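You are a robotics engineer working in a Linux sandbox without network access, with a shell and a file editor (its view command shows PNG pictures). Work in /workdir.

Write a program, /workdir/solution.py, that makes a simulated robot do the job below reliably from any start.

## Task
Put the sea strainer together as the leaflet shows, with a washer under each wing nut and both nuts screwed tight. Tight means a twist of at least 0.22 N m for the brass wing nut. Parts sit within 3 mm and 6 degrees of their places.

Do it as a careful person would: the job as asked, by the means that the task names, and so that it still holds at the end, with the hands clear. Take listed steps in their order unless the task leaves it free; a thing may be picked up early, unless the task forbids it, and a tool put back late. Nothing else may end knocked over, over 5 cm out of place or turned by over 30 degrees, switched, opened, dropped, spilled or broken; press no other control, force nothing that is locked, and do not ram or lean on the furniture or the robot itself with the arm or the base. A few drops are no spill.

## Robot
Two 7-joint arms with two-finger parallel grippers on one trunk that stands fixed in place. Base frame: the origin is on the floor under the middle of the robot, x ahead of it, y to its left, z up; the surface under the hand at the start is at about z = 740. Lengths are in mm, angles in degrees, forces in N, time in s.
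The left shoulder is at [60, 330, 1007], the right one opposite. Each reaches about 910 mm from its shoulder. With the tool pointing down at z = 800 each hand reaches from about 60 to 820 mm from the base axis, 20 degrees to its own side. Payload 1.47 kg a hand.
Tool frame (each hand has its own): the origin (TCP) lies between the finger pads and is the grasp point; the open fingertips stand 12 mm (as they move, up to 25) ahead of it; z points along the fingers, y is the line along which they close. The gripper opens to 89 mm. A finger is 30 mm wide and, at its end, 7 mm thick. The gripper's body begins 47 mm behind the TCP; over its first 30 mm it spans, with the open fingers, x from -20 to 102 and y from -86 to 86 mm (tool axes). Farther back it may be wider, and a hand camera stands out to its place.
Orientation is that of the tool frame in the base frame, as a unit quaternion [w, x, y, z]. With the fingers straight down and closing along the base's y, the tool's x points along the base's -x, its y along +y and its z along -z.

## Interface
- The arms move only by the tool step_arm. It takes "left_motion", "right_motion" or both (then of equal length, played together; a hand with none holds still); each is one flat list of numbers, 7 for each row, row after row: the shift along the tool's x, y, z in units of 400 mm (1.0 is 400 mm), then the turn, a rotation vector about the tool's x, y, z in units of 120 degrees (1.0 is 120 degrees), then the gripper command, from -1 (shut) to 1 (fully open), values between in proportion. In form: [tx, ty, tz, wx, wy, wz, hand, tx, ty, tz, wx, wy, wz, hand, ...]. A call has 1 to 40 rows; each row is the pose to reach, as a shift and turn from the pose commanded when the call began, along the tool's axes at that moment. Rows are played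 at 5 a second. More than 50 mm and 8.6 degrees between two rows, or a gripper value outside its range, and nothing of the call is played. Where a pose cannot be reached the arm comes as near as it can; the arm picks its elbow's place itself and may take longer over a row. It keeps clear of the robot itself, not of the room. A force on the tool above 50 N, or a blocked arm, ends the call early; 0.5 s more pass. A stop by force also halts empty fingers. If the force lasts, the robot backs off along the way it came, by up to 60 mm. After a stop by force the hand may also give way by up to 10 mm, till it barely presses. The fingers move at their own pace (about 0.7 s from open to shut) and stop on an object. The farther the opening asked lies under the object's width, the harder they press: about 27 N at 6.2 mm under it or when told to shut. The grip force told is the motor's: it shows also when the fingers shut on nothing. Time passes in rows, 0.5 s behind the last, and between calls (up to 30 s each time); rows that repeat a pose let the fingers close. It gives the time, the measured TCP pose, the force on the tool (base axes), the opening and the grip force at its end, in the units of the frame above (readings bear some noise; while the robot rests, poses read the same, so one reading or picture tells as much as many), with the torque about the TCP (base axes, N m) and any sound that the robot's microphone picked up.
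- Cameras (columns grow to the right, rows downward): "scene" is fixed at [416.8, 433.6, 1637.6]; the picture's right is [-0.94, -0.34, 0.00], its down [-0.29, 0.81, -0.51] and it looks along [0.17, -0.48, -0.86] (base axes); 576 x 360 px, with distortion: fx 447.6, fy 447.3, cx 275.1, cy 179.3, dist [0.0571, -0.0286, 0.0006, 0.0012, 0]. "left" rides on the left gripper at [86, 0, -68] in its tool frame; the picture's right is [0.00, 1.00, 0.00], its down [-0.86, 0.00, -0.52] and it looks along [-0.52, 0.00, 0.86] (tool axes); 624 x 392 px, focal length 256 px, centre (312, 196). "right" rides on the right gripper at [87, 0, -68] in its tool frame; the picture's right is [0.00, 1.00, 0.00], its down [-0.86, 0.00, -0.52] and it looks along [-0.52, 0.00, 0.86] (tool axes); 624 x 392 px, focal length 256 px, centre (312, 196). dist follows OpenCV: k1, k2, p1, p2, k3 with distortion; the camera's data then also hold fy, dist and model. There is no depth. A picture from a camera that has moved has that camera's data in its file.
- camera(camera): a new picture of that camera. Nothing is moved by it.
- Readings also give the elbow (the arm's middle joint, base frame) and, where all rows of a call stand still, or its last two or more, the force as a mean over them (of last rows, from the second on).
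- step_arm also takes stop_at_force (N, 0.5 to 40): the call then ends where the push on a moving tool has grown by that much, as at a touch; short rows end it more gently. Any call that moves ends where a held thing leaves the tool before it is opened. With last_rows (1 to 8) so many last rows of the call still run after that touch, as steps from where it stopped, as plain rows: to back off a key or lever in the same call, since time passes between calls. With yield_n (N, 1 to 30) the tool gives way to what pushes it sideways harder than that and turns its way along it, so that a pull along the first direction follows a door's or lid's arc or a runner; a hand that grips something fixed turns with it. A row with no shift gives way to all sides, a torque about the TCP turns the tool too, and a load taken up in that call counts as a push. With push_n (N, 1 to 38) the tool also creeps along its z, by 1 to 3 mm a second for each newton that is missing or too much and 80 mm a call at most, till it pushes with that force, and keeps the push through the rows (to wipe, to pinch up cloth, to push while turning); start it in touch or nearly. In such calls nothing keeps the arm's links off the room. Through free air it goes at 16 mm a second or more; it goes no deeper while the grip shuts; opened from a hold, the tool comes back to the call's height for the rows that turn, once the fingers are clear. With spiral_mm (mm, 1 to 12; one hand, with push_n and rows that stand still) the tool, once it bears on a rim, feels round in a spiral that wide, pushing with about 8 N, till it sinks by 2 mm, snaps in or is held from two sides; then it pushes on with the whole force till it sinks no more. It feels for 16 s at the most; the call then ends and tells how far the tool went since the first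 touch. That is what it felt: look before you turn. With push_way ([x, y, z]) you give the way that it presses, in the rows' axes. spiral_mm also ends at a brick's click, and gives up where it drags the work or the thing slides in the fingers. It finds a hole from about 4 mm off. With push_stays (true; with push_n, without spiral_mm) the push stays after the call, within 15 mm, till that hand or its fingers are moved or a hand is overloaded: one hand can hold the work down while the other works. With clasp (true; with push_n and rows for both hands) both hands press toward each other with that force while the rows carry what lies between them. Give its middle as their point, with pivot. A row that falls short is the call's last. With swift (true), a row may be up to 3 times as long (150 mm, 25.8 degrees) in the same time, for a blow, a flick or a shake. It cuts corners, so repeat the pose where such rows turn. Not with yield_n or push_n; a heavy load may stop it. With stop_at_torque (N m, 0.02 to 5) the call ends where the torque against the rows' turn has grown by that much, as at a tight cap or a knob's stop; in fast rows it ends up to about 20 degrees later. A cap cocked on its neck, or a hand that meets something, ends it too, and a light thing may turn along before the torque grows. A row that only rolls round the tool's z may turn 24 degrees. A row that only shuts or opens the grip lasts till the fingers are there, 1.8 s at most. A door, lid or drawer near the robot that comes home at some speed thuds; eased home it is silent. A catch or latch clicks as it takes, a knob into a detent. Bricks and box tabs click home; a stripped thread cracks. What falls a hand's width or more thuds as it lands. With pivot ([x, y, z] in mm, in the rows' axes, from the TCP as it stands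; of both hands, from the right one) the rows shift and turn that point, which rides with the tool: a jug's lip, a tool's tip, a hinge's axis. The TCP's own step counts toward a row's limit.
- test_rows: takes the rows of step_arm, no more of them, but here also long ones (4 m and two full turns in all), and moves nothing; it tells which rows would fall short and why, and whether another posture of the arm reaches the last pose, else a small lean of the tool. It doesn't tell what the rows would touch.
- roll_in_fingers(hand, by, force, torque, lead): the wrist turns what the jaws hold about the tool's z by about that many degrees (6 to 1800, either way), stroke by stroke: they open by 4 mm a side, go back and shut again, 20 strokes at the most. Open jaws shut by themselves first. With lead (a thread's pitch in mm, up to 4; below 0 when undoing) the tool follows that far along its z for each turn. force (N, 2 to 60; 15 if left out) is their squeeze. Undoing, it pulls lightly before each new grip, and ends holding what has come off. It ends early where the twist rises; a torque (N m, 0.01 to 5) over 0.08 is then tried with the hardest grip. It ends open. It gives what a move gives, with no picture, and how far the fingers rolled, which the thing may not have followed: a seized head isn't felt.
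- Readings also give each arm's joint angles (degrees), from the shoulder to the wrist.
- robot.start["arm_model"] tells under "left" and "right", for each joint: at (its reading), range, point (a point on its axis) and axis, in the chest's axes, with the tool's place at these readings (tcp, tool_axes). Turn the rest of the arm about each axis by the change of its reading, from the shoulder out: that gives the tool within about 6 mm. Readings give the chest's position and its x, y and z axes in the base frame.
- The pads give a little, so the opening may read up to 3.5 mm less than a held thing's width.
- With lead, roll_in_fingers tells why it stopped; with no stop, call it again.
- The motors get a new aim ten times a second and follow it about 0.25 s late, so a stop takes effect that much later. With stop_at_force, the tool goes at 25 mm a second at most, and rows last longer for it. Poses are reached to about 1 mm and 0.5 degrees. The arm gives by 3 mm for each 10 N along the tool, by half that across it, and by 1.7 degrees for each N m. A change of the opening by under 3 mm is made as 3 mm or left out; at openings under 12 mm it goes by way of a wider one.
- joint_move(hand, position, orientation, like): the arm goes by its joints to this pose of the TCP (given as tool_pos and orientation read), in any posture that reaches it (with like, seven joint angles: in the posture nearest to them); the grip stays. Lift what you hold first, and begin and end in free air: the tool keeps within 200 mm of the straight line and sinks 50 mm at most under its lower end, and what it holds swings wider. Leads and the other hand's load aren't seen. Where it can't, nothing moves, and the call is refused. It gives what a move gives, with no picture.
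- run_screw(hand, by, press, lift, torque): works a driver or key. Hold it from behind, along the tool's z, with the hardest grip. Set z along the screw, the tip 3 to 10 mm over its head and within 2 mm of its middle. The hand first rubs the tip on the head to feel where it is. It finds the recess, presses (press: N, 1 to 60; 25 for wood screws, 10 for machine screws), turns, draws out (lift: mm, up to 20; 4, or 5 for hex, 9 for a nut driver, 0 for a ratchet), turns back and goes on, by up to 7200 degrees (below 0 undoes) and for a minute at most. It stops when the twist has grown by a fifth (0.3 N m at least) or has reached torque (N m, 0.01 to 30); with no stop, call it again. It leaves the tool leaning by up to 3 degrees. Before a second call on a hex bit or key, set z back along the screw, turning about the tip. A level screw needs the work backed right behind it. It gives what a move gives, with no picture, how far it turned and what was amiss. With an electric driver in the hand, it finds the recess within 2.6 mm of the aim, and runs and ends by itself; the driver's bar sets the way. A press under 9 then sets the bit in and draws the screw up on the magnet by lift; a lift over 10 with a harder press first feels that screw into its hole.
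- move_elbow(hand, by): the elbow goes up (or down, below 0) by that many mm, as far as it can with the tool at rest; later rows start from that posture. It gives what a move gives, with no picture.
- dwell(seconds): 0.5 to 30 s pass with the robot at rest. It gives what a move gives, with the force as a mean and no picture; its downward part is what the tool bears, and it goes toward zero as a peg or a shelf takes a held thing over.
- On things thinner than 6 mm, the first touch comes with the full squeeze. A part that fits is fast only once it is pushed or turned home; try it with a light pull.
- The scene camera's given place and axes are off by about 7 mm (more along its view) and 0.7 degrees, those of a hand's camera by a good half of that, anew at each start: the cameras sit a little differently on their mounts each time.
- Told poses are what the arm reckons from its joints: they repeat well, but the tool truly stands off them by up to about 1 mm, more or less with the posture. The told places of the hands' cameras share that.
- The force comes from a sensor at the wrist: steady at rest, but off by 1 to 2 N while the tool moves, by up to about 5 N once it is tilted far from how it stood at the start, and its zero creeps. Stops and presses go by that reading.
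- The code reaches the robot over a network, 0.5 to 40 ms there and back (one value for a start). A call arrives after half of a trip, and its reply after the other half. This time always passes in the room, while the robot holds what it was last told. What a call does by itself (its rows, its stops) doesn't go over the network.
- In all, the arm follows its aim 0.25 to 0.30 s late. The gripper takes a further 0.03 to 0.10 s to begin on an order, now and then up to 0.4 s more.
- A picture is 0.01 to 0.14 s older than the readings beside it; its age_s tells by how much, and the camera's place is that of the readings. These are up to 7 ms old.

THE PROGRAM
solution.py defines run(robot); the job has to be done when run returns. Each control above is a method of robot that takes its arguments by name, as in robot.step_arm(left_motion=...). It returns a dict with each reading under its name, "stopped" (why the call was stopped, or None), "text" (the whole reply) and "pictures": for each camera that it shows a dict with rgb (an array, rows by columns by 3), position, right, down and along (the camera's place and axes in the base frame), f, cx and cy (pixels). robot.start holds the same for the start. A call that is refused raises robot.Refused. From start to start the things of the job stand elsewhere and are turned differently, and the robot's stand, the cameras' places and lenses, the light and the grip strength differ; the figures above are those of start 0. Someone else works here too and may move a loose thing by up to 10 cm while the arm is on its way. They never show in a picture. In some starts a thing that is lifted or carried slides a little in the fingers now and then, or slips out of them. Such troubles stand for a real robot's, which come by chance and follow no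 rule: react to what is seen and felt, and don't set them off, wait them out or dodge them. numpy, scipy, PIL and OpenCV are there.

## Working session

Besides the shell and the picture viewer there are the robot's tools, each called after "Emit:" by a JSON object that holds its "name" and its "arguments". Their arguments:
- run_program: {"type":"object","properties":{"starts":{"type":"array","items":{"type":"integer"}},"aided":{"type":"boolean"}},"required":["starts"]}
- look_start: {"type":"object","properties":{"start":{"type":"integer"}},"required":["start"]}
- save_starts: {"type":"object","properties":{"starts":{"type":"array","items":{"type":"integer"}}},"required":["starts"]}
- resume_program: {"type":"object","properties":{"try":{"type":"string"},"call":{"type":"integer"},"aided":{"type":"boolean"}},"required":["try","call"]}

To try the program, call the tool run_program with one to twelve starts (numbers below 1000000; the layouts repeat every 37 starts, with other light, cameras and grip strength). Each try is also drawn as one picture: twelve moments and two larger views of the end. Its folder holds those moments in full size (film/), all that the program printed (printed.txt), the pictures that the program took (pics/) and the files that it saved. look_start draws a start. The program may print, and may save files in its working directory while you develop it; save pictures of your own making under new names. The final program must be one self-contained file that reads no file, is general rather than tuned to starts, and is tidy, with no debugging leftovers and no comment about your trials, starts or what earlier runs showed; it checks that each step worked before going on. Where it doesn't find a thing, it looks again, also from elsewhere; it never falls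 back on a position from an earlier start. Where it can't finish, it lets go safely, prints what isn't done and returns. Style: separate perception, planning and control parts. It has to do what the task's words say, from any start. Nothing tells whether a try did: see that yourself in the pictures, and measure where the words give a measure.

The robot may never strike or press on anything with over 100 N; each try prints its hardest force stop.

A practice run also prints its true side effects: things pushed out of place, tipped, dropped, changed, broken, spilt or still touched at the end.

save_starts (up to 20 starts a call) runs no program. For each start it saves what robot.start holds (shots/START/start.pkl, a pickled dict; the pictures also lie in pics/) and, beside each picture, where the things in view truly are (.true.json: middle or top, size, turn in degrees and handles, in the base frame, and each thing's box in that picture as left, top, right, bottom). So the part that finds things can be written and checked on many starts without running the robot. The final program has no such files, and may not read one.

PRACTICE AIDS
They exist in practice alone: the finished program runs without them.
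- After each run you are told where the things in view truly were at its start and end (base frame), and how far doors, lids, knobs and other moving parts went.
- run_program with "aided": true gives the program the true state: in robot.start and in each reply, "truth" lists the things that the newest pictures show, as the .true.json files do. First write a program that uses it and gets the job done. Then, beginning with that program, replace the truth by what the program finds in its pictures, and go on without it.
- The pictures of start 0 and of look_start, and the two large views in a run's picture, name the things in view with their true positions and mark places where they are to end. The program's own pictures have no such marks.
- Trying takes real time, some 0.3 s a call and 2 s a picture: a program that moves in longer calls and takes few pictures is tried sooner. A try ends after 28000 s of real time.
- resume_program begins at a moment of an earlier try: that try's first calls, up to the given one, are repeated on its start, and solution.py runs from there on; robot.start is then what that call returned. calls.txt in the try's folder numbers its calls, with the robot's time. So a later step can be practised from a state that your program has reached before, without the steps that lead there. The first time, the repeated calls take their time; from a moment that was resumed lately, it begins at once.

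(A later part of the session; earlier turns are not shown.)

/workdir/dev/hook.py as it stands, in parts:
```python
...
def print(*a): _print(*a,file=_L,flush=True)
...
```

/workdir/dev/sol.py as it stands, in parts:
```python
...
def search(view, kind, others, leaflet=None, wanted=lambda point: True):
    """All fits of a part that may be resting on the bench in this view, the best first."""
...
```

```bash
cd /workdir && cat dev/ut.py; sed -n 120,222p src/p0_base.py; tail -40 runs/047_start326/log.txt | cut -c1-220
```

```text
import sys,pickle,json,glob,time,os; sys.path[:0]=['/workdir/dev']
from sol import *
np.set_printoptions(precision=1,suppress=True,linewidth=200)
KIND={'strainer basket':'basket','lid seal':'seal','clear lid':'lid','lid yoke':'yoke','steel washer':'washer','brass wing nut':'nut'}
def toolpose(st,h):
    q=st[h+'_orientation'];return pose(Rotation.from_quat([q[1],q[2],q[3],q[0]]).as_matrix(),st[h+'_tool_pos'])
def draw(view,models,scale=1.5,txt=None):
    im=cv2.resize(view.rgb[...,::-1].astype(np.uint8),None,fx=scale,fy=scale,interpolation=cv2.INTER_CUBIC)
    lab=paint(view,models,(-.5+.5/scale,)*2,np.array(im.shape[1::-1]),scale)
    e=(lab!=np.roll(lab,1,0))|(lab!=np.roll(lab,1,1));im[e]=(0,0,255)
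    f=cv2.resize(view.fingers.astype(np.uint8),im.shape[1::-1]);im[(f!=np.roll(f,1,0))|(f!=np.roll(f,1,1))]=(0,255,0)
    if txt: cv2.putText(im,txt,(4,16),0,.55,(255,0,255),2)
    return im
def sheet(ims,cols,out='/workdir/v/m.png'):
    ims=list(ims)
    while len(ims)%cols: ims.append(ims[0]*0)
    cv2.imwrite(out,np.vstack([np.hstack(ims[i:i+cols]) for i in range(0,len(ims),cols)]))
def mid(k,P): return apply(P,SHAPES[k].middle)
def rundir(tag): return sorted(glob.glob(f'/workdir/runs/{tag}*'))[-1]
def loadview(run,n,cam=None):
    d=pickle.load(open(f'{rundir(run)}/w{n:03d}.pkl','rb'))
    if cam is None:
        cam=Camera();cam.correction=d['corr'];cam.calibrated=d['cal'];cam.table_colour=d['tint']
    v=View(d['pic'],cam,d['tool'],d['gap']);v.d=d;v.n=n;return v
def terr(kind,P,truth):
    T=[t for t in truth if KIND.get(t['name'])==kind];m=mid(kind,P);s=f'{m} tl{tilt(P):.0f}'
    if not T: return s
    t=min(T,key=lambda t:norm(m-t['centre']));yaw=bearing(P[:3,0])+(90 if kind in('yoke','basket') else 0)
    return s+f" | err{m-t['centre']} tl{t['tilt']}"+(f" dyaw{wrap(yaw-t['yaw'],180):.1f}" if kind in('yoke','basket','nut') else '')
def rebuild(run,n,first=0):
    w=World();cams={}
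    last=loadview(run,n)
    for i in range(n,first-1,-1):
        d=pickle.load(open(f'{rundir(run)}/w{i:03d}.pkl','rb'))
        if d['hand'] not in cams:
            c=Camera();c.correction=d['corr'];c.calibrated=d['cal'];c.table_colour=d['tint'];cams[d['hand']]=c
        v=loadview(run,i,cams[d['hand']])
        if i<10 or not d['load']: w.ground.carve(v,d['models'] if i>9 else loadview(run,10).d['before'])
    vs=[loadview(run,i) for i in range(10)]
    for v in vs: v.camera=cams.get(v.d['hand'],v.camera)
    L=find_leaflet(vs);w.leaflet=L
    if L is not None: w.ground.add_leaflet(L)
    M=last.d['models'];w.body=M[0][1];free=list(w.parts)
    for k,P in M[1:]:
        p=next(p for p in free if p.kind==k);free.remove(p);p.put(P)
    return w
def mapim(w,sp=None):
    sp=sp or Space(w);h=sp.heights
    im=cv2.applyColorMap(np.clip(h/275*255,0,255).astype(np.uint8),cv2.COLORMAP_JET)
    sm=cv2.resize(w.ground.smooth.astype(np.uint8),None,fx=2,fy=2,interpolation=0)>0
    im[(h==0)&sm]=(200,200,200);low=cv2.resize(w.ground.height,None,fx=2,fy=2,interpolation=0);im[(h==0)&(low>0)]=(0,120,0)
    return cv2.resize(im[::-1,::-1],None,fx=2,fy=2,interpolation=0)
def rawview(run,n,ref,gap=89.):
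    "a picture of a run without hook; ref is a hook run of the same start"
    p=glob.glob(f'{rundir(run)}/pics/{n:03d}_[lr]*.png')[0];hand=p[:-4].split('_')[-1]
    pic=json.load(open(p[:-3]+'json'));pic['rgb']=cv2.imread(p)[...,::-1].copy()
    r=next(v for v in (loadview(ref,i) for i in range(45,10,-1)) if v.d['hand']==hand)
    axes=Rotation.from_matrix(np.array([pic['right'],pic['down'],pic['along']]).T).as_matrix()
    tool=pose(axes,pic['position'])@inverse(r.told)@r.tool
    v=View(pic,r.camera,tool,gap);v.n=n;v.d=dict(hand=hand);return v
        chosen, distances = [inner[0]], np.inf
        while len(chosen) < 160:
            distances = np.minimum(distances, norm(inner - chosen[-1]))
            chosen.append(inner[distances.argmax()])
        return np.array(chosen)


def circle(radius, sides=32, centre=(0, 0)):
    """A polygon that keeps as close to the circle as it can."""
    angles = np.linspace(0, 2 * np.pi, sides, endpoint=False)
    radius = radius * 3 / (1 + 2 * np.cos(np.pi / sides))
    return radius * np.c_[np.cos(angles), np.sin(angles)] + centre


def rectangle(width, length, corner=0.5):
    rim = circle(corner, 16)
    return rim + np.sign(rim + 1e-9) * (width / 2 - corner, length / 2 - corner)


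def prism(outline, low, high, material, layers=1, place=np.eye(4), top=None):
    top = outline if top is None else top
    rims = [np.c_[outline + (top - outline) * t, np.full(len(outline), low + (high - low) * t)]
            for t in np.linspace(0, 1, layers + 1)]
    return [(apply(place, np.vstack(pair)), material) for pair in zip(rims, rims[1:])]


def ring(outer, inner, low, high, material, sides=32, centre=(0, 0)):
    a, b = circle(outer, sides, centre), circle(inner, sides, centre)
    return [prism(np.array([a[i - 1], a[i], b[i], b[i - 1]]), low, high, material)[0] for i in range(sides)]


def box(x, y, z):
    return [(np.array(list(itertools.product(x, y, z)), float), BLACK)]


def body_shape():
    solids = prism(rectangle(90.5, 110.5, 2.5), 0, 6, BRONZE) + prism(circle(39.7), 6, 70, BRONZE, 6)
    solids += ring(48, 35, 70, 79.3, BRONZE) + ring(37, 35, 80, LIP_TOP, BRONZE, 24)
    for side, height in ((1, 49.0), (-1, 29.0)):
        outlet = shift(z=height) @ turn(y=90 * side)
        solids += prism(circle(11.6, 16), 51, 82, BRASS, place=outlet)
        solids += prism(circle(16.4, 6), 36, 51, BRASS, place=outlet)
        solids += prism(rectangle(24.4, 44, 10) + (0, side * 58), 69.8, 78.8, BRONZE)
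        solids += prism(circle(3.9, 12, (0, side * STUD_Y)), 79, STUD_TOP, STEEL, 10)
        for x in (-36, 36):
            solids += prism(circle(4.5, 6, (x, side * 46)), 6, 12, STEEL)
    return Shape(solids)


def yoke_shape():
    solids = ring(35, 26, 0, 8, BRONZE)
    for side in (1, -1):
        solids += ring(12, 4.8, 0, 8, BRONZE, 16, (0, side * STUD_Y))
        for x, y in (((-12, 12), (29, 63.2)), ((-12, -4.8), (60, STUD_Y)), ((4.8, 12), (60, STUD_Y))):
            solids.append((box(x, np.array(y) * side, (0, 8))[0][0], BRONZE))
    return Shape(solids)


def nut_shape():
    wing = np.array([(7.2, 1.6), (15.7, 6.1), (18.3, 14.3), (19.1, 17.3), (18.1, 20.3), (14.1, 21.6), (11, 20.5),
                     (7, 9.9)])
    solids = ring(8.9, 3.8, 0, 11.3, BRASS, 14)
    for side in (1, -1):
        solids += prism(wing * (side, 1), -2.3, 2.3, BRASS, place=turn(x=90))
    return Shape(solids)


SHAPES = {
    "body": body_shape(),
    "basket": Shape(prism(circle(29.8), 0, 54, MESH, 5) + prism(circle(33.2), 54.5, 56, STEEL)
                    + prism(rectangle(7.6, 23.6, 1.5), 67.3, 85.3, BLACK, 2)),
    "seal": Shape(ring(45.8, 37.8, 0, 3.6, BLACK, 36)),
    "lid": Shape(prism(circle(32), 0, 7, BLUE) + prism(circle(45.8, 40), 7, 13, BLUE)
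                 + prism(circle(25), 13, 34.8, BLUE, 3, top=circle(22.7))),
    "yoke": yoke_shape(),
    "washer": Shape(ring(11.9, 4.7, 0, 1.6, STEEL, 18)),
    "washer's face": Shape(ring(11.9, 4.7, 1.3, 1.6, STEEL, 18)),
    "nut": nut_shape(),
}

# The height of each part's foot over the body's foot, once it is in its place.
SEAT_HEIGHT = {"basket": 14.0, "seal": 80.0, "lid": 77.0, "yoke": 91.0, "washer": 99.0, "nut": 101.0}


def tip_reach(gap):
    """How far the fingertips stand ahead of the TCP at an opening."""
    return -29.7 + 55 * np.sqrt(1 - ((gap / 2 - 9) / 55) ** 2)


def finger_boxes(gap):
    """Boxes (x, y and z ranges in the tool frame) round the two fingers and their links."""
    tip, half, boxes = tip_reach(gap), gap / 2, []
    for side in (1, -1):
        boxes.append(((-15, 15), (side * half, side * (half + 7)), (tip - 8, tip)))
        boxes.append(((-15, 15), (side * half, side * (half + 12)), (tip - 38, tip - 8)))
        boxes.append(((-17, 17), (side * half, side * (half + 24)), (tip - 54, tip - 38)))
        boxes.append(((-17, 17), (side * min(half, 10), side * (half + 46)), (-80, tip - 54)))
    return boxes


PALM_BOXES = [((-24, 24), (-50, 50), (-75, -47)), ((-38, 38), (-50, 50), (-170, -75)),
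              ((70, 107), (-18, 18), (-97, -58)), ((36, 80), (-10, 10), (-125, -85)),
              ((-57, -33), (-18, 18), (-117, -74))]
[429]   on_seat v87 0.92/0.8 [-0.2  0.3 -0. ] [570.5  43.1 851.9] tl1 | err[ 0.5  1.1 -0.1] tl0 dyaw0.1
[435]   on_seat v88 0.91/0.8 [ 0.  -0.  -0.9] [570.5  43.2 851. ] tl1 | err[ 0.5  1.2 -1. ] tl0 dyaw-0.1
[436] == screw (1, -5.0, 1) clock 591.6 real 398 cpu 38
[440]   on_seat v89 0.89/0.8 [-0.4  0.  -0.5] [570.3 179.  851.4] tl1 | err[ 0.3  1.  -0.6] tl0 dyaw-0.4
[444]   on_seat v90 0.92/0.8 [-0.4  0.1 -0.2] [570.2 179.3 851.7] tl0 | err[ 0.2  1.3 -0.3] tl0 dyaw0.1
[448]     STOP stopped in row 3 (left hand): the held thing left the tool; the commanded pose is now the measured one
[451]   on_seat v91 0.93/0.8 [ 0.1  0.2 -1.3] [570.6 179.3 850.7] tl0 | err[ 0.6  1.3 -1.3] tl0 dyaw0.6
[452] == screw (-1, -5.0, 1) clock 616.4 real 421 cpu 38
[456]   on_seat v92 0.92/0.8 [-0.2  0.1 -0.8] [570.4  43.3 851.1] tl0 | err[ 0.4  1.3 -0.9] tl0 dyaw-0.6
[460]   on_seat v93 0.88/0.8 [-0.3  0.1 -0.8] [570.3  43.2 851.1] tl1 | err[ 0.3  1.2 -0.9] tl0 dyaw-0.9
[464]   stroke stop roll 239
[465]   on_seat v94 0.90/0.8 [-0.2  0.1 -0.8] [570.1  43.1 851.1] tl0 | err[ 0.1  1.1 -0.9] tl0 dyaw0.3
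[465] == tighten (1,) clock 630.9 real 430 cpu 38
[468]   on_seat v95 0.87/0.8 [-0.5  0.1 -0.8] [570.  179.1 851.1] tl1 | err[ 0.   1.1 -0.9] tl0 dyaw0.9
[478]     STOP stopped in row 2 (left hand): the held thing left the tool; the commanded pose is now the measured one
[484]    wind from 235 186:0.33/12.0/10/F0 182:0.34/12.5/12/F1 178:0.00/12.8/0/F1 174:0.00/13.2/0/F0 170:0.00/13.2/0/F1 166:-0.01/13.2/0/F1 162:0.04/14.0/2/F1 158:0.46/15.5/15/F1
[485]     STOP stopped in row 3 (left hand): the held thing left the tool; the commanded pose is now the measured one
[487]   stroke stop roll 175
[488]   on_seat v96 0.88/0.8 [-0.2  0.  -1. ] [570.  179.6 850.9] tl1 | err[ 0.   1.6 -1.1] tl0 dyaw0.6
[488] == tighten (-1,) clock 657.4 real 458 cpu 39
[491]   on_seat v97 0.90/0.8 [-0.3  0.2 -1.1] [570.3  42.8 850.7] tl1 | err[ 0.3  0.8 -1.3] tl0 dyaw-0.0
[500]    wind from 227 209:0.00/13.5/0/F1 205:-0.01/13.2/0/F1 201:0.00/13.2/0/F1 197:-0.01/17.2/0/F1 193:0.43/14.8/14/F1
[501]     STOP stopped in row 3 (left hand): the held thing left the tool; the commanded pose is now the measured one
[503]   stroke stop roll 210
[504]   on_seat v98 0.89/0.8 [-0.   0.2 -0.8] [570.2  43.2 851.2] tl1 | err[ 0.2  1.2 -0.8] tl0 dyaw0.3
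[504] == tighten (1,) clock 674.4 real 471 cpu 39
[507]   on_seat v99 0.90/0.8 [-0.3 -0.  -1. ] [570.1 179.4 851. ] tl0 | err[ 0.1  1.4 -1. ] tl0 dyaw0.0
[512]    wind from 172 153:0.45/15.2/14/F0
[513]     STOP stopped in row 3 (left hand): the held thing left the tool; the commanded pose is now the measured one
[515]   stroke stop roll 170
[516]   on_seat v100 0.91/0.8 [-0.3 -0.1 -1.2] [570.  179.3 850.7] tl1 | err[-0.   1.3 -1.3] tl0 dyaw0.5
[516] == tighten (-1,) clock 688.4 real 480 cpu 39
[519]   on_seat v101 0.92/0.8 [ 0.   0.  -0.6] [570.   43.1 851.4] tl1 | err[ 0.   1.1 -0.6] tl0 dyaw-0.5
[524]    wind from 200 181:0.43/14.8/14/F0
[525]     STOP stopped in row 3 (left hand): the held thing left the tool; the commanded pose is now the measured one
[527]   stroke stop roll 198
[528]   on_seat v102 0.90/0.8 [-0.2  0.  -1. ] [570.1  43.3 850.8] tl1 | err[ 0.1  1.3 -1.2] tl0 dyaw-0.1
The strainer is put together and both nuts are tight.
[530] == end clock 703.9 real 490 cpu 40
[530] == end rss 242
```

```bash
cd /workdir && cat dev/mkres.py; cat dev/_res.py | cut -c1-200 | head -60; cat dev/drop.py; cat dev/tiny.sh; cat dev/ed.py; grep -n "== install\|take\|let_go" runs/047_start326/log.txt | cut -c1-170 | head -40
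```

```text
# mkres.py RUN view 'statements using job'  -> solution.py that restores the world as of that view
from ut import *
import base64,zlib,subprocess
run,n,code=sys.argv[1],int(sys.argv[2]),sys.argv[3]
w=rebuild(run,n)
cams={}
for i in range(n,-1,-1):
    d=pickle.load(open(f'{rundir(run)}/w{i:03d}.pkl','rb'));cams.setdefault(d['hand'],(d['corr'],d['tint']))
st=dict(body=w.body,leaflet=w.leaflet,parts=[(p.kind,p.pose) for p in w.parts],g=(w.ground.height,w.ground.viewed,w.ground.bare_looks,w.ground.marked_looks,w.ground.leaflet),cams=cams)
b=base64.b64encode(zlib.compress(pickle.dumps(st))).decode()
src=f'''
def _init(s,robot):
    import base64,zlib
    st=_pk.loads(zlib.decompress(base64.b64decode("{b}")))
    s.world=w=World();s.tight=set();w.body=st['body'];w.body_rating=1;w.leaflet=st['leaflet']
    s.arms={{h:Arm(robot,h,w.cameras[h]) for h in HANDS}}
    for h,a in s.arms.items():
        a.gap_aim=a.gap;a.camera.correction,a.camera.table_colour=st['cams'][h];a.camera.calibrated=True
    g=w.ground;g.height,g.viewed,g.bare_looks,g.marked_looks,g.leaflet=st['g']
    for p,(k,P) in zip(w.parts,st['parts']):
        if P is None: continue
        p.put(P,0.9)
        for stud in ((1,-1) if k in ('nut','washer') else (None,)):
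            if w.near_seat(p,stud): p.state,p.stud=SEATED,stud
Job.__init__=_init
def _assemble(job):
'''+''.join('    '+l+'\n' for l in code.split('\n'))+'Job.assemble=_assemble\n'
open('/workdir/dev/_res.py','w').write(src)
subprocess.run(['python','build.py','dev/hook.py','dev/_res.py'],cwd='/workdir')

def _init(s,robot):
    import base64,zlib
    st=_pk.loads(zlib.decompress(base64.b64decode("eJzsnQd4VNXTxkMNvfdO6L33kjAvvffea+i9twRIQqgCAUSkK72IUgTEgEgTRFFRQREFRQQBBaSKfOg/Nx+cZHLO3WyySZjf84Rh2927596d++7MnDk+CRcPcXf7j8lBheck7Dm09/igOZmGjB48b
    s.world=w=World();s.tight=set();w.body=st['body'];w.body_rating=1;w.leaflet=st['leaflet']
    s.arms={h:Arm(robot,h,w.cameras[h]) for h in HANDS}
    for h,a in s.arms.items():
        a.gap_aim=a.gap;a.camera.correction,a.camera.table_colour=st['cams'][h];a.camera.calibrated=True
    g=w.ground;g.height,g.viewed,g.bare_looks,g.marked_looks,g.leaflet=st['g']
    for p,(k,P) in zip(w.parts,st['parts']):
        if P is None: continue
        p.put(P,0.9)
        for stud in ((1,-1) if k in ('nut','washer') else (None,)):
            if w.near_seat(p,stud): p.state,p.stud=SEATED,stud
Job.__init__=_init
def _assemble(job):
    job.install("washer",-1)
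Job.assemble=_assemble
# practice only: lets each part go once on its way over the body
_D=dict(kinds=['seal','yoke','nut','lid'],done=set(),rng=None,on=False,radius=100,stop='nut')
_S.limit=1400
_lu=Job.line_up
def _line(s,arm,stud):
    _D['on']=True
    try: return _lu(s,arm,stud)
    finally: _D['on']=False
Job.line_up=_line
_fo=Arm.follow
def _follow2(s,legs,pace=45.0):
    k=s.load and s.load.part.kind
    if not(_D['on'] and k in _D['kinds'] and k not in _D['done']): return _fo(s,legs,pace)
    if _D['rng'] is None: _D['rng']=np.random.default_rng(int(abs(s.robot.start['left_tool_pos'][0])*1000))
    rows=s.steps(legs,8.0);c=_S.job.world.body[:2,3]
    at=np.array([apply(r@s.load.grip,SHAPES[k].middle) for r in rows]);d=norm(at[:,:2]-c)
    want=_D['rng'].uniform(8,_D['radius']+(20 if k in('nut','washer') else 0))
    ok=np.flatnonzero((d<want)&(at[:,2]>TABLE_Z+100))
    if not len(ok): return _fo(s,legs,pace)
    _D['done'].add(k);i=ok[0]
    _fo(s,[rows[:i+1]],pace);s.set_gap(min(s.load.width+10,89));_p('DROP',k,'at',at[i]-(*c,TABLE_Z))
    s.gap_aim=0;s.play([shift(z=12)@s.aim]*3);_D['rep']=k
    raise Setback('dropped on purpose')
Arm.follow=_follow2
def _rep(r,s,arm):
    if _D.get('rep'):
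        T=[t for t in _S.truth if _KIND.get(t['name'])==_D['rep']]
        if T: _p('LANDED',_D.pop('rep'),f'v{_S.n-1}',[(np.array(t['centre'])-s.world.body[:3,3],t['tilt'],t['yaw']) for t in T])
_wrap(Job,'look',_rep)
_in=Job.install
def _inst(s,*a):
    _S.limit=_S.calls+260
    try: return _in(s,*a)
    finally: _S.limit=5000
Job.install=_inst
def _asm(s):
    s.survey()
    for a in (('basket',),('seal',),('lid',),('yoke',),('washer',1),('washer',-1),('nut',1)):
        try: s.install(*a)
        except Unfinished as e: _p('Stopped FAILED',e);return
        if a[0]==_D['stop']: break
Job.assemble=_asm
#!/bin/bash
# tiny.sh RUNDIRS : only the events
for d in "$@"; do echo "#### $d"; awk '/== (screw|tighten)/{s=1} /== install/{s=0} !(s&&/left the tool/)' /workdir/runs/$d/log.txt | grep -E 'Trying|Stopped|Not done|put together|STOP|heard|lost|DROP|LANDED|fallen|MISSING|study|nudge|FAILED|insert False|== end|== install|Error|fall short|File' | grep -v 'it sank and bears' | sed 's/; the commanded pose is now the measured one//; s/ real [0-9]* cpu [0-9]*//; s/  */ /g; s/== install (.\([a-z]*\).*/<\1>/' | cut -c1-${W:-170} | awk '/>$/{printf "%s ",$0;next}1'; done
def sub(p,a,b):
    p='/workdir/'+p;s=open(p).read();assert s.count(a)==1,(p,s.count(a),a);open(p,'w').write(s.replace(a,b))
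def between(p,a,b,new):
    p='/workdir/'+p;s=open(p).read();i=s.index(a);j=s.index(b,i) if b else len(s);open(p,'w').write(s[:i]+new+s[j:])
12:[32] == install ('basket',) clock 35.3 real 35 cpu 17
15:[40] take v11 left [453.6 113.8 834.2] hd-161 ln0 seats w8 e0 c0 sc0.79 [453.4 113.7 782.8] tl0 | err[ 0.4  0.7 -0.2] tl0 dyaw0.5
20:[52]   let_go [570.6 111.9 848.8] hd-90 ln2 gap 8.0 F [0.  0.1 0.6]
22:[56] == install ('seal',) clock 86.5 real 63 cpu 20
25:[62] take v16 left [479.7 399.2 765.3] hd-60 ln0 seats w10 e0 c0 sc0.94 [515.  419.4 742.1] tl0 | err[-0.   1.4  0.1] tl0
30:[73]   let_go [530.  111.8 849.5] hd-91 ln1 gap 10.5 F [0.4 0.2 0.7]
33:[81] == install ('lid',) clock 117.4 real 84 cpu 21
36:[87] take v22 left [706.1 157.4 779.4] hd60 ln1 seats w50 e0 c0 sc0.97 [706.  157.2 757.8] tl1 | err[ 1.   2.2 -0.2] tl0
41:[98]   let_go [571.2 111.8 856.4] hd48 ln0 gap 50.0 F [0.5 0.2 0.3]
43:[102] == install ('yoke',) clock 139.9 real 100 cpu 22
46:[110] take v27 right [ 702.  -126.8  766.4] hd68 ln4 seats w70 e0 c5 sc0.90 [ 701.4 -129.3  749.9] tl4 | err[ 0.4 -0.3 -0.1] tl4 dyaw0.3
51:[121]   let_go [569.9 110.5 852.1] hd90 ln8 gap 70.0 F [ 0.4  0.2 -0.7]
53:[125] == install ('washer', 1) clock 169.6 real 120 cpu 24
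57:[134] take v32 left [585.2 -96.3 769.4] hd0 ln2 seats w24 e0 c2 sc0.91 [585.3 -97.  748.8] tl2 | err[ 0.3  1.  -0.2] tl0
64:[146]   let_go [569.3 177.7 864.2] hd89 ln3 gap 24.0 F [ 0.3 -0.3  1.5]
66:[150] == install ('washer', -1) clock 207.7 real 153 cpu 26
70:[159] take v38 left [584.9 -40.3 769.3] hd180 ln3 seats w24 e0 c25 sc0.92 [585.6 -41.  748.7] tl3 | err[ 0.6  1.  -0.3] tl0
75:[170]   let_go [569.5  42.7 869. ] hd-87 ln3 gap 23.5 F [ 2.6 -2.4  1.4]
77:[174] == install ('nut', 1) clock 232.7 real 174 cpu 28
80:[181] take v43 left [445.6 -79.6 767.5] hd35 ln16 DETOUR w39 e0 c111 sc0.96 [448.9 -77.3 748.8] tl90 | err[-0.1  0.7 -0.2] tl90 dyaw0.5
83:[191]   let_go [ 381.2 -112.9  765.4] hd60 ln58 gap 39.2 F [0.3 0.3 0.9]
86:[199] take v46 left [ 376.3 -124.2  768.1] hd150 ln2 seats w18 e0 c5 sc0.93 [ 375.7 -123.9  751.2] tl2 | err[1.7 0.1 0.2] tl0 dyaw0.6
94:[214]   let_go [570.3 179.  875.1] hd49 ln2 gap 18.0 F [ 3.7 -0.6  2.3]
108:[288] == install ('nut', -1) clock 399.0 real 278 cpu 32
111:[294] take v62 left [ 507.6 -166.4  768.4] hd-20 ln25 DETOUR w39 e0 c112 sc0.95 [ 512.6 -168.2  748.9] tl90 | err[ 0.6  0.8 -0.1] tl90 dyaw-0.3
119:[311] take v66 left [ 491.5 -176.8  768. ] hd87 ln1 seats w18 e0 c0 sc0.89 [ 491.5 -176.4  751. ] tl1 | err[0.5 0.6 0. ] tl0 dyaw0.5
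126:[326]   let_go [570.7  43.  874.9] hd34 ln0 gap 18.0 F [-0.8 -1.8  3.4]
```

```bash
cd /workdir && python - <<'E'
import glob,re
n=0;rows=[]
for f in sorted(glob.glob('runs/0[34]*/log.txt')):
    kind=None;L=open(f).read().split('\n')
    for i,l in enumerate(L):
        m=re.search(r"== install \('(\w+)",l)
        if m: kind=m.group(1)
        if kind=='washer' and ' insert ' in l:
            n+=1
            if 'pressed' in L[i-1] or 'False' in l:
                h=[x for x in L[:i] if ' held ' in x][-1]
                print(f.split('/')[1],'|',re.sub(' +',' ',h)[:150],'\n     ',re.sub(' +',' ',L[i-2])[:160],'\n     ',re.sub(' +',' ',l)[:150])
print(n)
E
grep -c . runs/04[3-6]*/printed.txt | wc -l; cat runs/04[3-6]*/printed.txt | sort | uniq -c | sort -rn
```

```text
033_start26 | [169] the right tool went since the first touch: [0.1, -0.4, -16.1] / STOP stopped in row 5 (right hand): it sank and bears again, or is held from two 
      [169] the right tool went since the first touch: [0.1, -0.4, -16.1] / STOP stopped in row 5 (right hand): it sank and bears again, or is held from two sides; th 
      [169] insert True [570.8 -57.3 869.2] hd-93 ln2 off [ 0.2 -1.1 -5.7] F [0.1 0.1 1.3] gap 23.9
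033_start34 | [206] the right tool went since the first touch: [0.3, -1.6, -16.8] / STOP stopped in row 5 (right hand): it sank and bears again, or is held from two 
      [206] the right tool went since the first touch: [0.3, -1.6, -16.8] / STOP stopped in row 5 (right hand): it sank and bears again, or is held from two sides; th 
      [206] insert True [620.2 42.6 868.3] hd-91 ln1 off [ 0.2 -0.7 -4.6] F [-0.7 -0.3 1.6] gap 23.9
033_start4 | [196] the right tool went since the first touch: [-0.1, -0.7, -14.4] / STOP stopped in row 5 (right hand): it sank and bears again, or is held from tw 
      [196] the right tool went since the first touch: [-0.1, -0.7, -14.4] / STOP stopped in row 5 (right hand): it sank and bears again, or is held from two sides; t 
      [196] insert True [ 671.6 -157. 869.2] hd-90 ln3 off [-0.3 -0.2 -2.7] F [-0.5 -0.4 1.1] gap 24.0
033_start5 | [146] the right tool went since the first touch: [-0.7, -0.4, -17.0] / STOP stopped in row 5 (right hand): it sank and bears again, or is held from tw 
      [146] the right tool went since the first touch: [-0.7, -0.4, -17.0] / STOP stopped in row 5 (right hand): it sank and bears again, or is held from two sides; t 
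      [146] insert True [620. 28.6 868.6] hd-90 ln1 off [ 0.1 0.1 -4.8] F [-0.2 0.3 0.9] gap 24.0
033_start7 | [164] the right tool went since the first touch: [-0.9, -0.4, -16.2] / STOP stopped in row 5 (right hand): it sank and bears again, or is held from tw 
      [164] the right tool went since the first touch: [-0.9, -0.4, -16.2] / STOP stopped in row 5 (right hand): it sank and bears again, or is held from two sides; t 
      [164] insert True [570. -57.4 869.5] hd-90 ln4 off [-0.4 -1. -6.3] F [ 0. -0.2 1.3] gap 24.0
033_start9 | [180] the right tool went since the first touch: [-0.4, -0.4, -16.2] / STOP stopped in row 5 (right hand): it sank and bears again, or is held from tw 
      [180] the right tool went since the first touch: [-0.4, -0.4, -16.2] / STOP stopped in row 5 (right hand): it sank and bears again, or is held from two sides; t 
      [180] insert True [ 620.7 -106.2 868.3] hd-92 ln1 off [-0.3 -0.2 -5.1] F [-0.2 -0.3 0.3] gap 24.0
034_start117 | [196] the right tool went since the first touch: [-0.2, -0.3, -16.3] / STOP stopped in row 5 (right hand): it sank and bears again, or is held from tw 
      [196] the right tool went since the first touch: [-0.2, -0.3, -16.3] / STOP stopped in row 5 (right hand): it sank and bears again, or is held from two sides; t 
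      [196] insert True [569.7 -57.4 868.9] hd-89 ln2 off [-0.4 -0.4 -5.7] F [-0.5 -0.1 0.8] gap 24.1
034_start119 | [154] the right tool went since the first touch: [-1.3, -1.2, 0.2] / STOP stopped in row 5 (right hand): it sank and bears again, or is held from two  
      [154] the right tool went since the first touch: [-1.3, -1.2, 0.2] / STOP stopped in row 5 (right hand): it sank and bears again, or is held from two sides; the 
      [154] insert True [570.2 -21.6 868.5] hd-89 ln2 off [-1.4 -1.8 -4.1] F [0.2 0.4 0.6] gap 24.1
034_start119 | [178] the right tool went since the first touch: [-0.6, -0.3, -16.3] / STOP stopped in row 5 (right hand): it sank and bears again, or is held from tw 
      [178] the right tool went since the first touch: [-0.6, -0.3, -16.3] / STOP stopped in row 5 (right hand): it sank and bears again, or is held from two sides; t 
      [178] insert True [ 570.4 -157. 869.2] hd-90 ln1 off [-0.7 -0.8 -5.8] F [-0.1 -0.5 1.8] gap 24.1
034_start121 | [157] the right tool went since the first touch: [-0.8, -0.7, -15.4] / STOP stopped in row 5 (right hand): it sank and bears again, or is held from tw 
      [157] the right tool went since the first touch: [-0.8, -0.7, -15.4] / STOP stopped in row 5 (right hand): it sank and bears again, or is held from two sides; t 
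      [157] insert True [569.5 78.1 868.7] hd-88 ln2 off [-0.3 -0.6 -3.9] F [ 0.1 -0.1 0.6] gap 23.9
034_start121 | [181] the right tool went since the first touch: [-0.9, -1.9, -15.2] / STOP stopped in row 5 (right hand): it sank and bears again, or is held from tw 
      [181] the right tool went since the first touch: [-0.9, -1.9, -15.2] / STOP stopped in row 5 (right hand): it sank and bears again, or is held from two sides; t 
      [181] insert True [569.9 -57.3 870. ] hd-89 ln1 off [-0.1 -2.1 -5.3] F [ 0.5 -1.2 0.9] gap 23.9
034_start122 | [162] the right tool went since the first touch: [-0.8, 1.9, -16.9] / STOP stopped in row 5 (right hand): it sank and bears again, or is held from two 
      [162] the right tool went since the first touch: [-0.8, 1.9, -16.9] / STOP stopped in row 5 (right hand): it sank and bears again, or is held from two sides; th 
      [162] insert True [620.3 24.8 869.6] hd94 ln4 off [ 0.3 1.9 -5. ] F [ 0.6 -0.1 0.2] gap 24.1
034_start122 | [186] the right tool went since the first touch: [0.2, -2.8, -16.7] / STOP stopped in row 5 (right hand): it sank and bears again, or is held from two 
      [186] the right tool went since the first touch: [0.2, -2.8, -16.7] / STOP stopped in row 5 (right hand): it sank and bears again, or is held from two sides; th 
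      [186] insert True [ 620.5 -106.9 868.2] hd-93 ln2 off [ 0.5 -2.6 -4.8] F [ 0.3 -0.6 0.7] gap 24.1
034_start123 | [147] the left tool went since the first touch: [-0.2, -0.2, -1.7] / STOP stopped in row 5 (left hand): it sank and bears again, or is held from two s 
      [147] the left tool went since the first touch: [-0.2, -0.2, -1.7] / STOP stopped in row 5 (left hand): it sank and bears again, or is held from two sides; the  
      [147] insert True [570.6 174.8 868.1] hd92 ln6 off [ 0.2 0. -4.3] F [-0.9 0.9 1.3] gap 23.9
034_start125 | [174] the right tool went since the first touch: [-0.3, -2.9, -16.2] / STOP stopped in row 5 (right hand): it sank and bears again, or is held from tw 
      [174] the right tool went since the first touch: [-0.3, -2.9, -16.2] / STOP stopped in row 5 (right hand): it sank and bears again, or is held from two sides; t 
      [174] insert True [ 569.2 -105.1 868.9] hd-91 ln2 off [ 0.4 -2.3 -4.9] F [0.2 0.9 1.8] gap 24.1
034_start126 | [182] the right tool went since the first touch: [-0.3, -0.8, -16.2] / STOP stopped in row 5 (right hand): it sank and bears again, or is held from tw 
      [182] the right tool went since the first touch: [-0.3, -0.8, -16.2] / STOP stopped in row 5 (right hand): it sank and bears again, or is held from two sides; t 
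      [182] insert True [569.6 -8.4 868.5] hd-88 ln2 off [ 0. -0.5 -5.3] F [0.5 0.2 0.8] gap 23.9
034_start127 | [147] the right tool went since the first touch: [-0.3, 0.4, -14.0] / STOP stopped in row 5 (right hand): it sank and bears again, or is held from two 
      [147] the right tool went since the first touch: [-0.3, 0.4, -14.0] / STOP stopped in row 5 (right hand): it sank and bears again, or is held from two sides; th 
      [147] insert True [569.8 27.8 868.1] hd-88 ln2 off [ 0. -0.1 -3.1] F [ 0.4 -0.1 0.5] gap 22.3
034_start127 | [169] the right tool went since the first touch: [0.3, -2.0, -17.2] / STOP stopped in row 5 (right hand): it sank and bears again, or is held from two 
      [169] the right tool went since the first touch: [0.3, -2.0, -17.2] / STOP stopped in row 5 (right hand): it sank and bears again, or is held from two sides; th 
      [169] insert True [ 570. -107.6 869.5] hd-87 ln2 off [ 0.2 -1.3 -5.7] F [0.1 0.1 0.8] gap 24.1
034_start128 | [143] the right tool went since the first touch: [0.0, -1.2, -15.0] / STOP stopped in row 5 (right hand): it sank and bears again, or is held from two 
      [143] the right tool went since the first touch: [0.0, -1.2, -15.0] / STOP stopped in row 5 (right hand): it sank and bears again, or is held from two sides; th 
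      [143] insert True [568.9 78.2 867.3] hd-89 ln1 off [ 0.4 -0.5 -4.3] F [ 0.7 -1.4 0.9] gap 23.6
034_start128 | [167] the right tool went since the first touch: [-0.1, 0.8, -0.3] / STOP stopped in row 5 (right hand): it sank and bears again, or is held from two  
      [167] the right tool went since the first touch: [-0.1, 0.8, -0.3] / STOP stopped in row 5 (right hand): it sank and bears again, or is held from two sides; the 
      [167] insert True [570.5 -60.1 868.8] hd92 ln2 off [-0.1 1.9 -5.3] F [-0.1 -0.2 2.6] gap 22.0
034_start129 | [165] held v41 0.96/0.9 slid [-0.7 -0.3 0.1] [ 0.5 0.9 -0.2] [ 569.4 -158.4 867.6] tl1 | err[-0.6 -0.4 -0.4] tl3 
      [169] the right tool went since the first touch: [0.1, 0.0, -1.0] 
      [169] insert True [ 569.5 -157.9 869.1] hd-90 ln3 off [ 0.7 -0.3 -6.3] F [-7.6 0.2 6.8] gap 24.0
035_start130 | [170] the right tool went since the first touch: [-0.7, -0.9, -13.7] / STOP stopped in row 5 (right hand): it sank and bears again, or is held from tw 
      [170] the right tool went since the first touch: [-0.7, -0.9, -13.7] / STOP stopped in row 5 (right hand): it sank and bears again, or is held from two sides; t 
      [170] insert True [569.2 78.6 868.1] hd-86 ln4 off [-0.1 -0.7 -3.4] F [-0.9 -0.8 1.1] gap 22.4
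035_start130 | [194] the right tool went since the first touch: [0.7, -1.9, -17.0] / STOP stopped in row 5 (right hand): it sank and bears again, or is held from two 
      [194] the right tool went since the first touch: [0.7, -1.9, -17.0] / STOP stopped in row 5 (right hand): it sank and bears again, or is held from two sides; th 
      [194] insert True [569.4 -57.4 868.9] hd-90 ln1 off [ 1. -1.5 -5.6] F [-0.5 -0.2 1.1] gap 24.1
035_start131 | [161] the right tool went since the first touch: [-0.3, -0.1, -15.9] / STOP stopped in row 5 (right hand): it sank and bears again, or is held from tw 
      [161] the right tool went since the first touch: [-0.3, -0.1, -15.9] / STOP stopped in row 5 (right hand): it sank and bears again, or is held from two sides; t 
      [161] insert True [620. 77.9 867.9] hd-91 ln2 off [-0.6 0.1 -4.8] F [-0.9 -0.2 0.7] gap 24.0
035_start131 | [183] the right tool went since the first touch: [-0.5, -0.9, -16.3] / STOP stopped in row 5 (right hand): it sank and bears again, or is held from tw 
      [183] the right tool went since the first touch: [-0.5, -0.9, -16.3] / STOP stopped in row 5 (right hand): it sank and bears again, or is held from two sides; t 
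      [183] insert True [620.2 -57.8 869.1] hd-91 ln2 off [-0.3 -1. -6.4] F [-0.6 -0.2 0.5] gap 24.0
035_start133 | [174] the right tool went since the first touch: [0.6, -3.2, -17.1] / STOP stopped in row 5 (right hand): it sank and bears again, or is held from two 
      [174] the right tool went since the first touch: [0.6, -3.2, -17.1] / STOP stopped in row 5 (right hand): it sank and bears again, or is held from two sides; th 
      [174] insert True [619.9 -6.3 869. ] hd-91 ln2 off [ 0.6 -2.3 -5.5] F [0.3 0.1 0.9] gap 24.0
035_start138 | [145] the right tool went since the first touch: [0.0, -0.3, -15.6] / STOP stopped in row 5 (right hand): it sank and bears again, or is held from two 
      [145] the right tool went since the first touch: [0.0, -0.3, -15.6] / STOP stopped in row 5 (right hand): it sank and bears again, or is held from two sides; th 
      [145] insert True [569.8 -21.1 868.7] hd-90 ln1 off [ 0.3 -0.7 -4.9] F [ 0.2 -0.4 1.1] gap 24.0
035_start139 | [164] held v40 0.96/0.9 slid [ 0.2 -0.3 0.2] [0.2 0. 0.7] [568.9 -58.4 868.2] tl0 | err[-0.1 -0.4 -0.8] tl2 
      [168] the right tool went since the first touch: [-1.6, -0.3, -0.5] 
      [168] insert True [570. -59.1 868.3] hd-87 ln3 off [-1.6 0. -5.7] F [ 0. -1.3 5.7] gap 23.9
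035_start140 | [166] the right tool went since the first touch: [-0.3, -0.2, -0.1] / STOP stopped in row 5 (right hand): it sank and bears again, or is held from two 
      [166] the right tool went since the first touch: [-0.3, -0.2, -0.1] / STOP stopped in row 5 (right hand): it sank and bears again, or is held from two sides; th 
      [166] insert True [ 619.7 -109.5 868.3] hd-88 ln3 off [-0.1 0.1 -4.8] F [-0.1 -1.6 1.9] gap 24.0
036_start144 | [334] held v77 0.97/0.9 slid [-0.1 -0.2 0.5] [ 0.1 -0.3 0.1] [570. 42.3 865.4] tl0 | err[ 1. -0.7 -0.6] tl2 
      [338] the left tool went since the first touch: [-2.7, 6.2, -5.9] 
      [338] insert False [569.8 56.1 872.2] hd89 ln56 off [-5.3 8.1 5.8] F [-3.1 4.3 3.8] gap 2.4
036_start146 | [973] the left tool went since the first touch: [-0.7, 1.0, -35.1] / STOP stopped in row 5 (left hand): it sank and bears again, or is held from two s 
      [973] the left tool went since the first touch: [-0.7, 1.0, -35.1] / STOP stopped in row 5 (left hand): it sank and bears again, or is held from two sides; the  
      [973] insert True [570.2 130.9 869.8] hd-90 ln4 off [ -0.2 -0.1 -23. ] F [-0.9 -0.1 1.1] gap 22.4
036_start150 | [1008] the right tool went since the first touch: [0.0, 0.3, -19.6] / STOP stopped in row 5 (right hand): it sank and bears again, or is held from two 
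      [1008] the right tool went since the first touch: [0.0, 0.3, -19.6] / STOP stopped in row 5 (right hand): it sank and bears again, or is held from two sides; th 
      [1008] insert True [ 570.8 -119.5 873.2] hd-90 ln55 off [-0.4 -0.1 -8.5] F [0. 0.3 2.6] gap 22.4
037_start142 | [264] the right tool went since the first touch: [-0.9, -0.7, -16.5] / STOP stopped in row 5 (right hand): it sank and bears again, or is held from tw 
      [264] the right tool went since the first touch: [-0.9, -0.7, -16.5] / STOP stopped in row 5 (right hand): it sank and bears again, or is held from two sides; t 
      [264] insert True [569.5 -20.2 868.7] hd-91 ln1 off [ 0. -0.8 -5.3] F [ 0.1 -1. 1.1] gap 24.0
037_start142 | [288] the right tool went since the first touch: [-0.2, -0.7, -15.3] / STOP stopped in row 5 (right hand): it sank and bears again, or is held from tw 
      [288] the right tool went since the first touch: [-0.2, -0.7, -15.3] / STOP stopped in row 5 (right hand): it sank and bears again, or is held from two sides; t 
      [288] insert True [ 569. -156.5 869.2] hd-89 ln3 off [ 0.2 -0.7 -4.8] F [ 0.4 -0.9 1.2] gap 24.0
037_start146 | [376] the right tool went since the first touch: [-0.2, -1.7, -0.2] / STOP stopped in row 5 (right hand): it sank and bears again, or is held from two 
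      [376] the right tool went since the first touch: [-0.2, -1.7, -0.2] / STOP stopped in row 5 (right hand): it sank and bears again, or is held from two sides; th 
      [376] insert True [569.3 128.7 869. ] hd-90 ln1 off [ 0. -2.4 -5.9] F [ 0.9 -0.4 0.8] gap 24.0
040_start179 | [146] the right tool went since the first touch: [-0.7, -1.6, 0.2] / STOP stopped in row 5 (right hand): it sank and bears again, or is held from two  
      [146] the right tool went since the first touch: [-0.7, -1.6, 0.2] / STOP stopped in row 5 (right hand): it sank and bears again, or is held from two sides; the 
      [146] insert True [569.1 -20.2 868.2] hd-89 ln1 off [-0.4 -1.4 -4.3] F [ 0. -0.9 1.1] gap 24.0
040_start179 | [170] the right tool went since the first touch: [0.9, -1.4, -0.1] / STOP stopped in row 5 (right hand): it sank and bears again, or is held from two  
      [170] the right tool went since the first touch: [0.9, -1.4, -0.1] / STOP stopped in row 5 (right hand): it sank and bears again, or is held from two sides; the 
      [170] insert True [ 568.8 -155.3 869.2] hd-90 ln1 off [ 1.1 -2. -5.4] F [-0.3 -0.5 1.2] gap 24.0
040_start181 | [155] the left tool went since the first touch: [-0.3, -1.8, -13.8] / STOP stopped in row 5 (left hand): it sank and bears again, or is held from two  
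      [155] the left tool went since the first touch: [-0.3, -1.8, -13.8] / STOP stopped in row 5 (left hand): it sank and bears again, or is held from two sides; the 
      [155] insert True [569.3 180.6 868.1] hd-88 ln2 off [ 0. -2.6 -3.5] F [-0.1 -0.3 1.4] gap 21.9
040_start183 | [144] the right tool went since the first touch: [0.1, -0.5, -15.8] / STOP stopped in row 5 (right hand): it sank and bears again, or is held from two 
      [144] the right tool went since the first touch: [0.1, -0.5, -15.8] / STOP stopped in row 5 (right hand): it sank and bears again, or is held from two sides; th 
      [144] insert True [569. 129.2 868.1] hd-89 ln1 off [-0.2 -1.7 -4.9] F [ 0.7 -0.2 1.4] gap 23.9
040_start191 | [158] the right tool went since the first touch: [1.0, -3.7, -16.2] / STOP stopped in row 5 (right hand): it sank and bears again, or is held from two 
      [158] the right tool went since the first touch: [1.0, -3.7, -16.2] / STOP stopped in row 5 (right hand): it sank and bears again, or is held from two sides; th 
      [158] insert True [569.5 80. 868.2] hd-88 ln2 off [ 1.3 -2.2 -4.3] F [-1.9 0.2 0.9] gap 24.0
040_start191 | [182] the right tool went since the first touch: [-1.8, -0.5, -1.0] / STOP stopped in row 5 (right hand): it sank and bears again, or is held from two 
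      [182] the right tool went since the first touch: [-1.8, -0.5, -1.0] / STOP stopped in row 5 (right hand): it sank and bears again, or is held from two sides; th 
      [182] insert True [569.9 -57.6 868.8] hd-90 ln1 off [-1.3 -0.9 -5.6] F [0.3 0.1 0.6] gap 24.0
040_start197 | [151] the left tool went since the first touch: [-0.5, 3.5, -15.6] / STOP stopped in row 5 (left hand): it sank and bears again, or is held from two s 
      [151] the left tool went since the first touch: [-0.5, 3.5, -15.6] / STOP stopped in row 5 (left hand): it sank and bears again, or is held from two sides; the  
      [151] insert True [570.3 176.2 868.3] hd90 ln3 off [-0.4 2.2 -4.2] F [ 0. -0.4 1.4] gap 24.0
041_start202 | [234] the right tool went since the first touch: [-0.5, -0.5, -14.8] / STOP stopped in row 5 (right hand): it sank and bears again, or is held from tw 
      [234] the right tool went since the first touch: [-0.5, -0.5, -14.8] / STOP stopped in row 5 (right hand): it sank and bears again, or is held from two sides; t 
      [234] insert True [570.7 79. 869. ] hd-90 ln1 off [-0.7 -0.3 -3.8] F [ 0.1 -0.4 0.6] gap 22.4
041_start203 | [222] the right tool went since the first touch: [0.9, -2.1, -16.0] / STOP stopped in row 5 (right hand): it sank and bears again, or is held from two 
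      [222] the right tool went since the first touch: [0.9, -2.1, -16.0] / STOP stopped in row 5 (right hand): it sank and bears again, or is held from two sides; th 
      [222] insert True [569. -22.1 868.9] hd-91 ln1 off [ 1.1 -2. -5.4] F [-0.6 -0.7 1.3] gap 24.0
041_start204 | [220] the right tool went since the first touch: [-0.5, -0.5, -17.3] / STOP stopped in row 5 (right hand): it sank and bears again, or is held from tw 
      [220] the right tool went since the first touch: [-0.5, -0.5, -17.3] / STOP stopped in row 5 (right hand): it sank and bears again, or is held from two sides; t 
      [220] insert True [570.8 78.9 869.7] hd-88 ln1 off [-0.6 -0.6 -6.6] F [-0.1 -0.4 1.4] gap 24.0
041_start207 | [258] the right tool went since the first touch: [-0.1, -0.7, -15.4] / STOP stopped in row 5 (right hand): it sank and bears again, or is held from tw 
      [258] the right tool went since the first touch: [-0.1, -0.7, -15.4] / STOP stopped in row 5 (right hand): it sank and bears again, or is held from two sides; t 
      [258] insert True [618.7 128.5 867.8] hd-91 ln4 off [-0.4 -0.3 -4.1] F [ 0. -0.3 1. ] gap 23.9
047_start326 | [146] the left tool went since the first touch: [-0.7, 0.9, -0.8] / STOP stopped in row 5 (left hand): it sank and bears again, or is held from two si 
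      [146] the left tool went since the first touch: [-0.7, 0.9, -0.8] / STOP stopped in row 5 (left hand): it sank and bears again, or is held from two sides; the c 
      [146] insert True [570.4 176.2 867.8] hd90 ln3 off [-1.1 1.5 -3.6] F [ 0.3 -0.3 1.5] gap 24.0
106
30
     29 The strainer is put together and both nuts are tight.
     13 Trying again: the nut slipped out of the fingers.
      6 Trying again: the seal slipped out of the fingers.
      4 Trying again: a wing nut is not tight yet.
      4 Trying again: a finger met something over the seal.
      3 Trying again: the yoke slipped out of the fingers.
      3 Trying again: the basket slipped out of the fingers.
      2 Trying again: the washer slipped out of the fingers.
      2 Trying again: the seal did not come up well.
      2 Trying again: the lid slipped out of the fingers.
      2 Trying again: the left arm fell short of its pose.
      2 Trying again: the fingers did not close on the seal.
      1 Trying again: the yoke did not come up well.
      1 Trying again: the fingers did not close on the nut.
      1 Trying again: the fingers did not close on the lid.
      1 Stopped: no washer was found.
      1 Not done: the nut is not in its place; the nut is not in its place; the washer is not in its place; a wing nut is not tight; a wing nut is not tight.
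```

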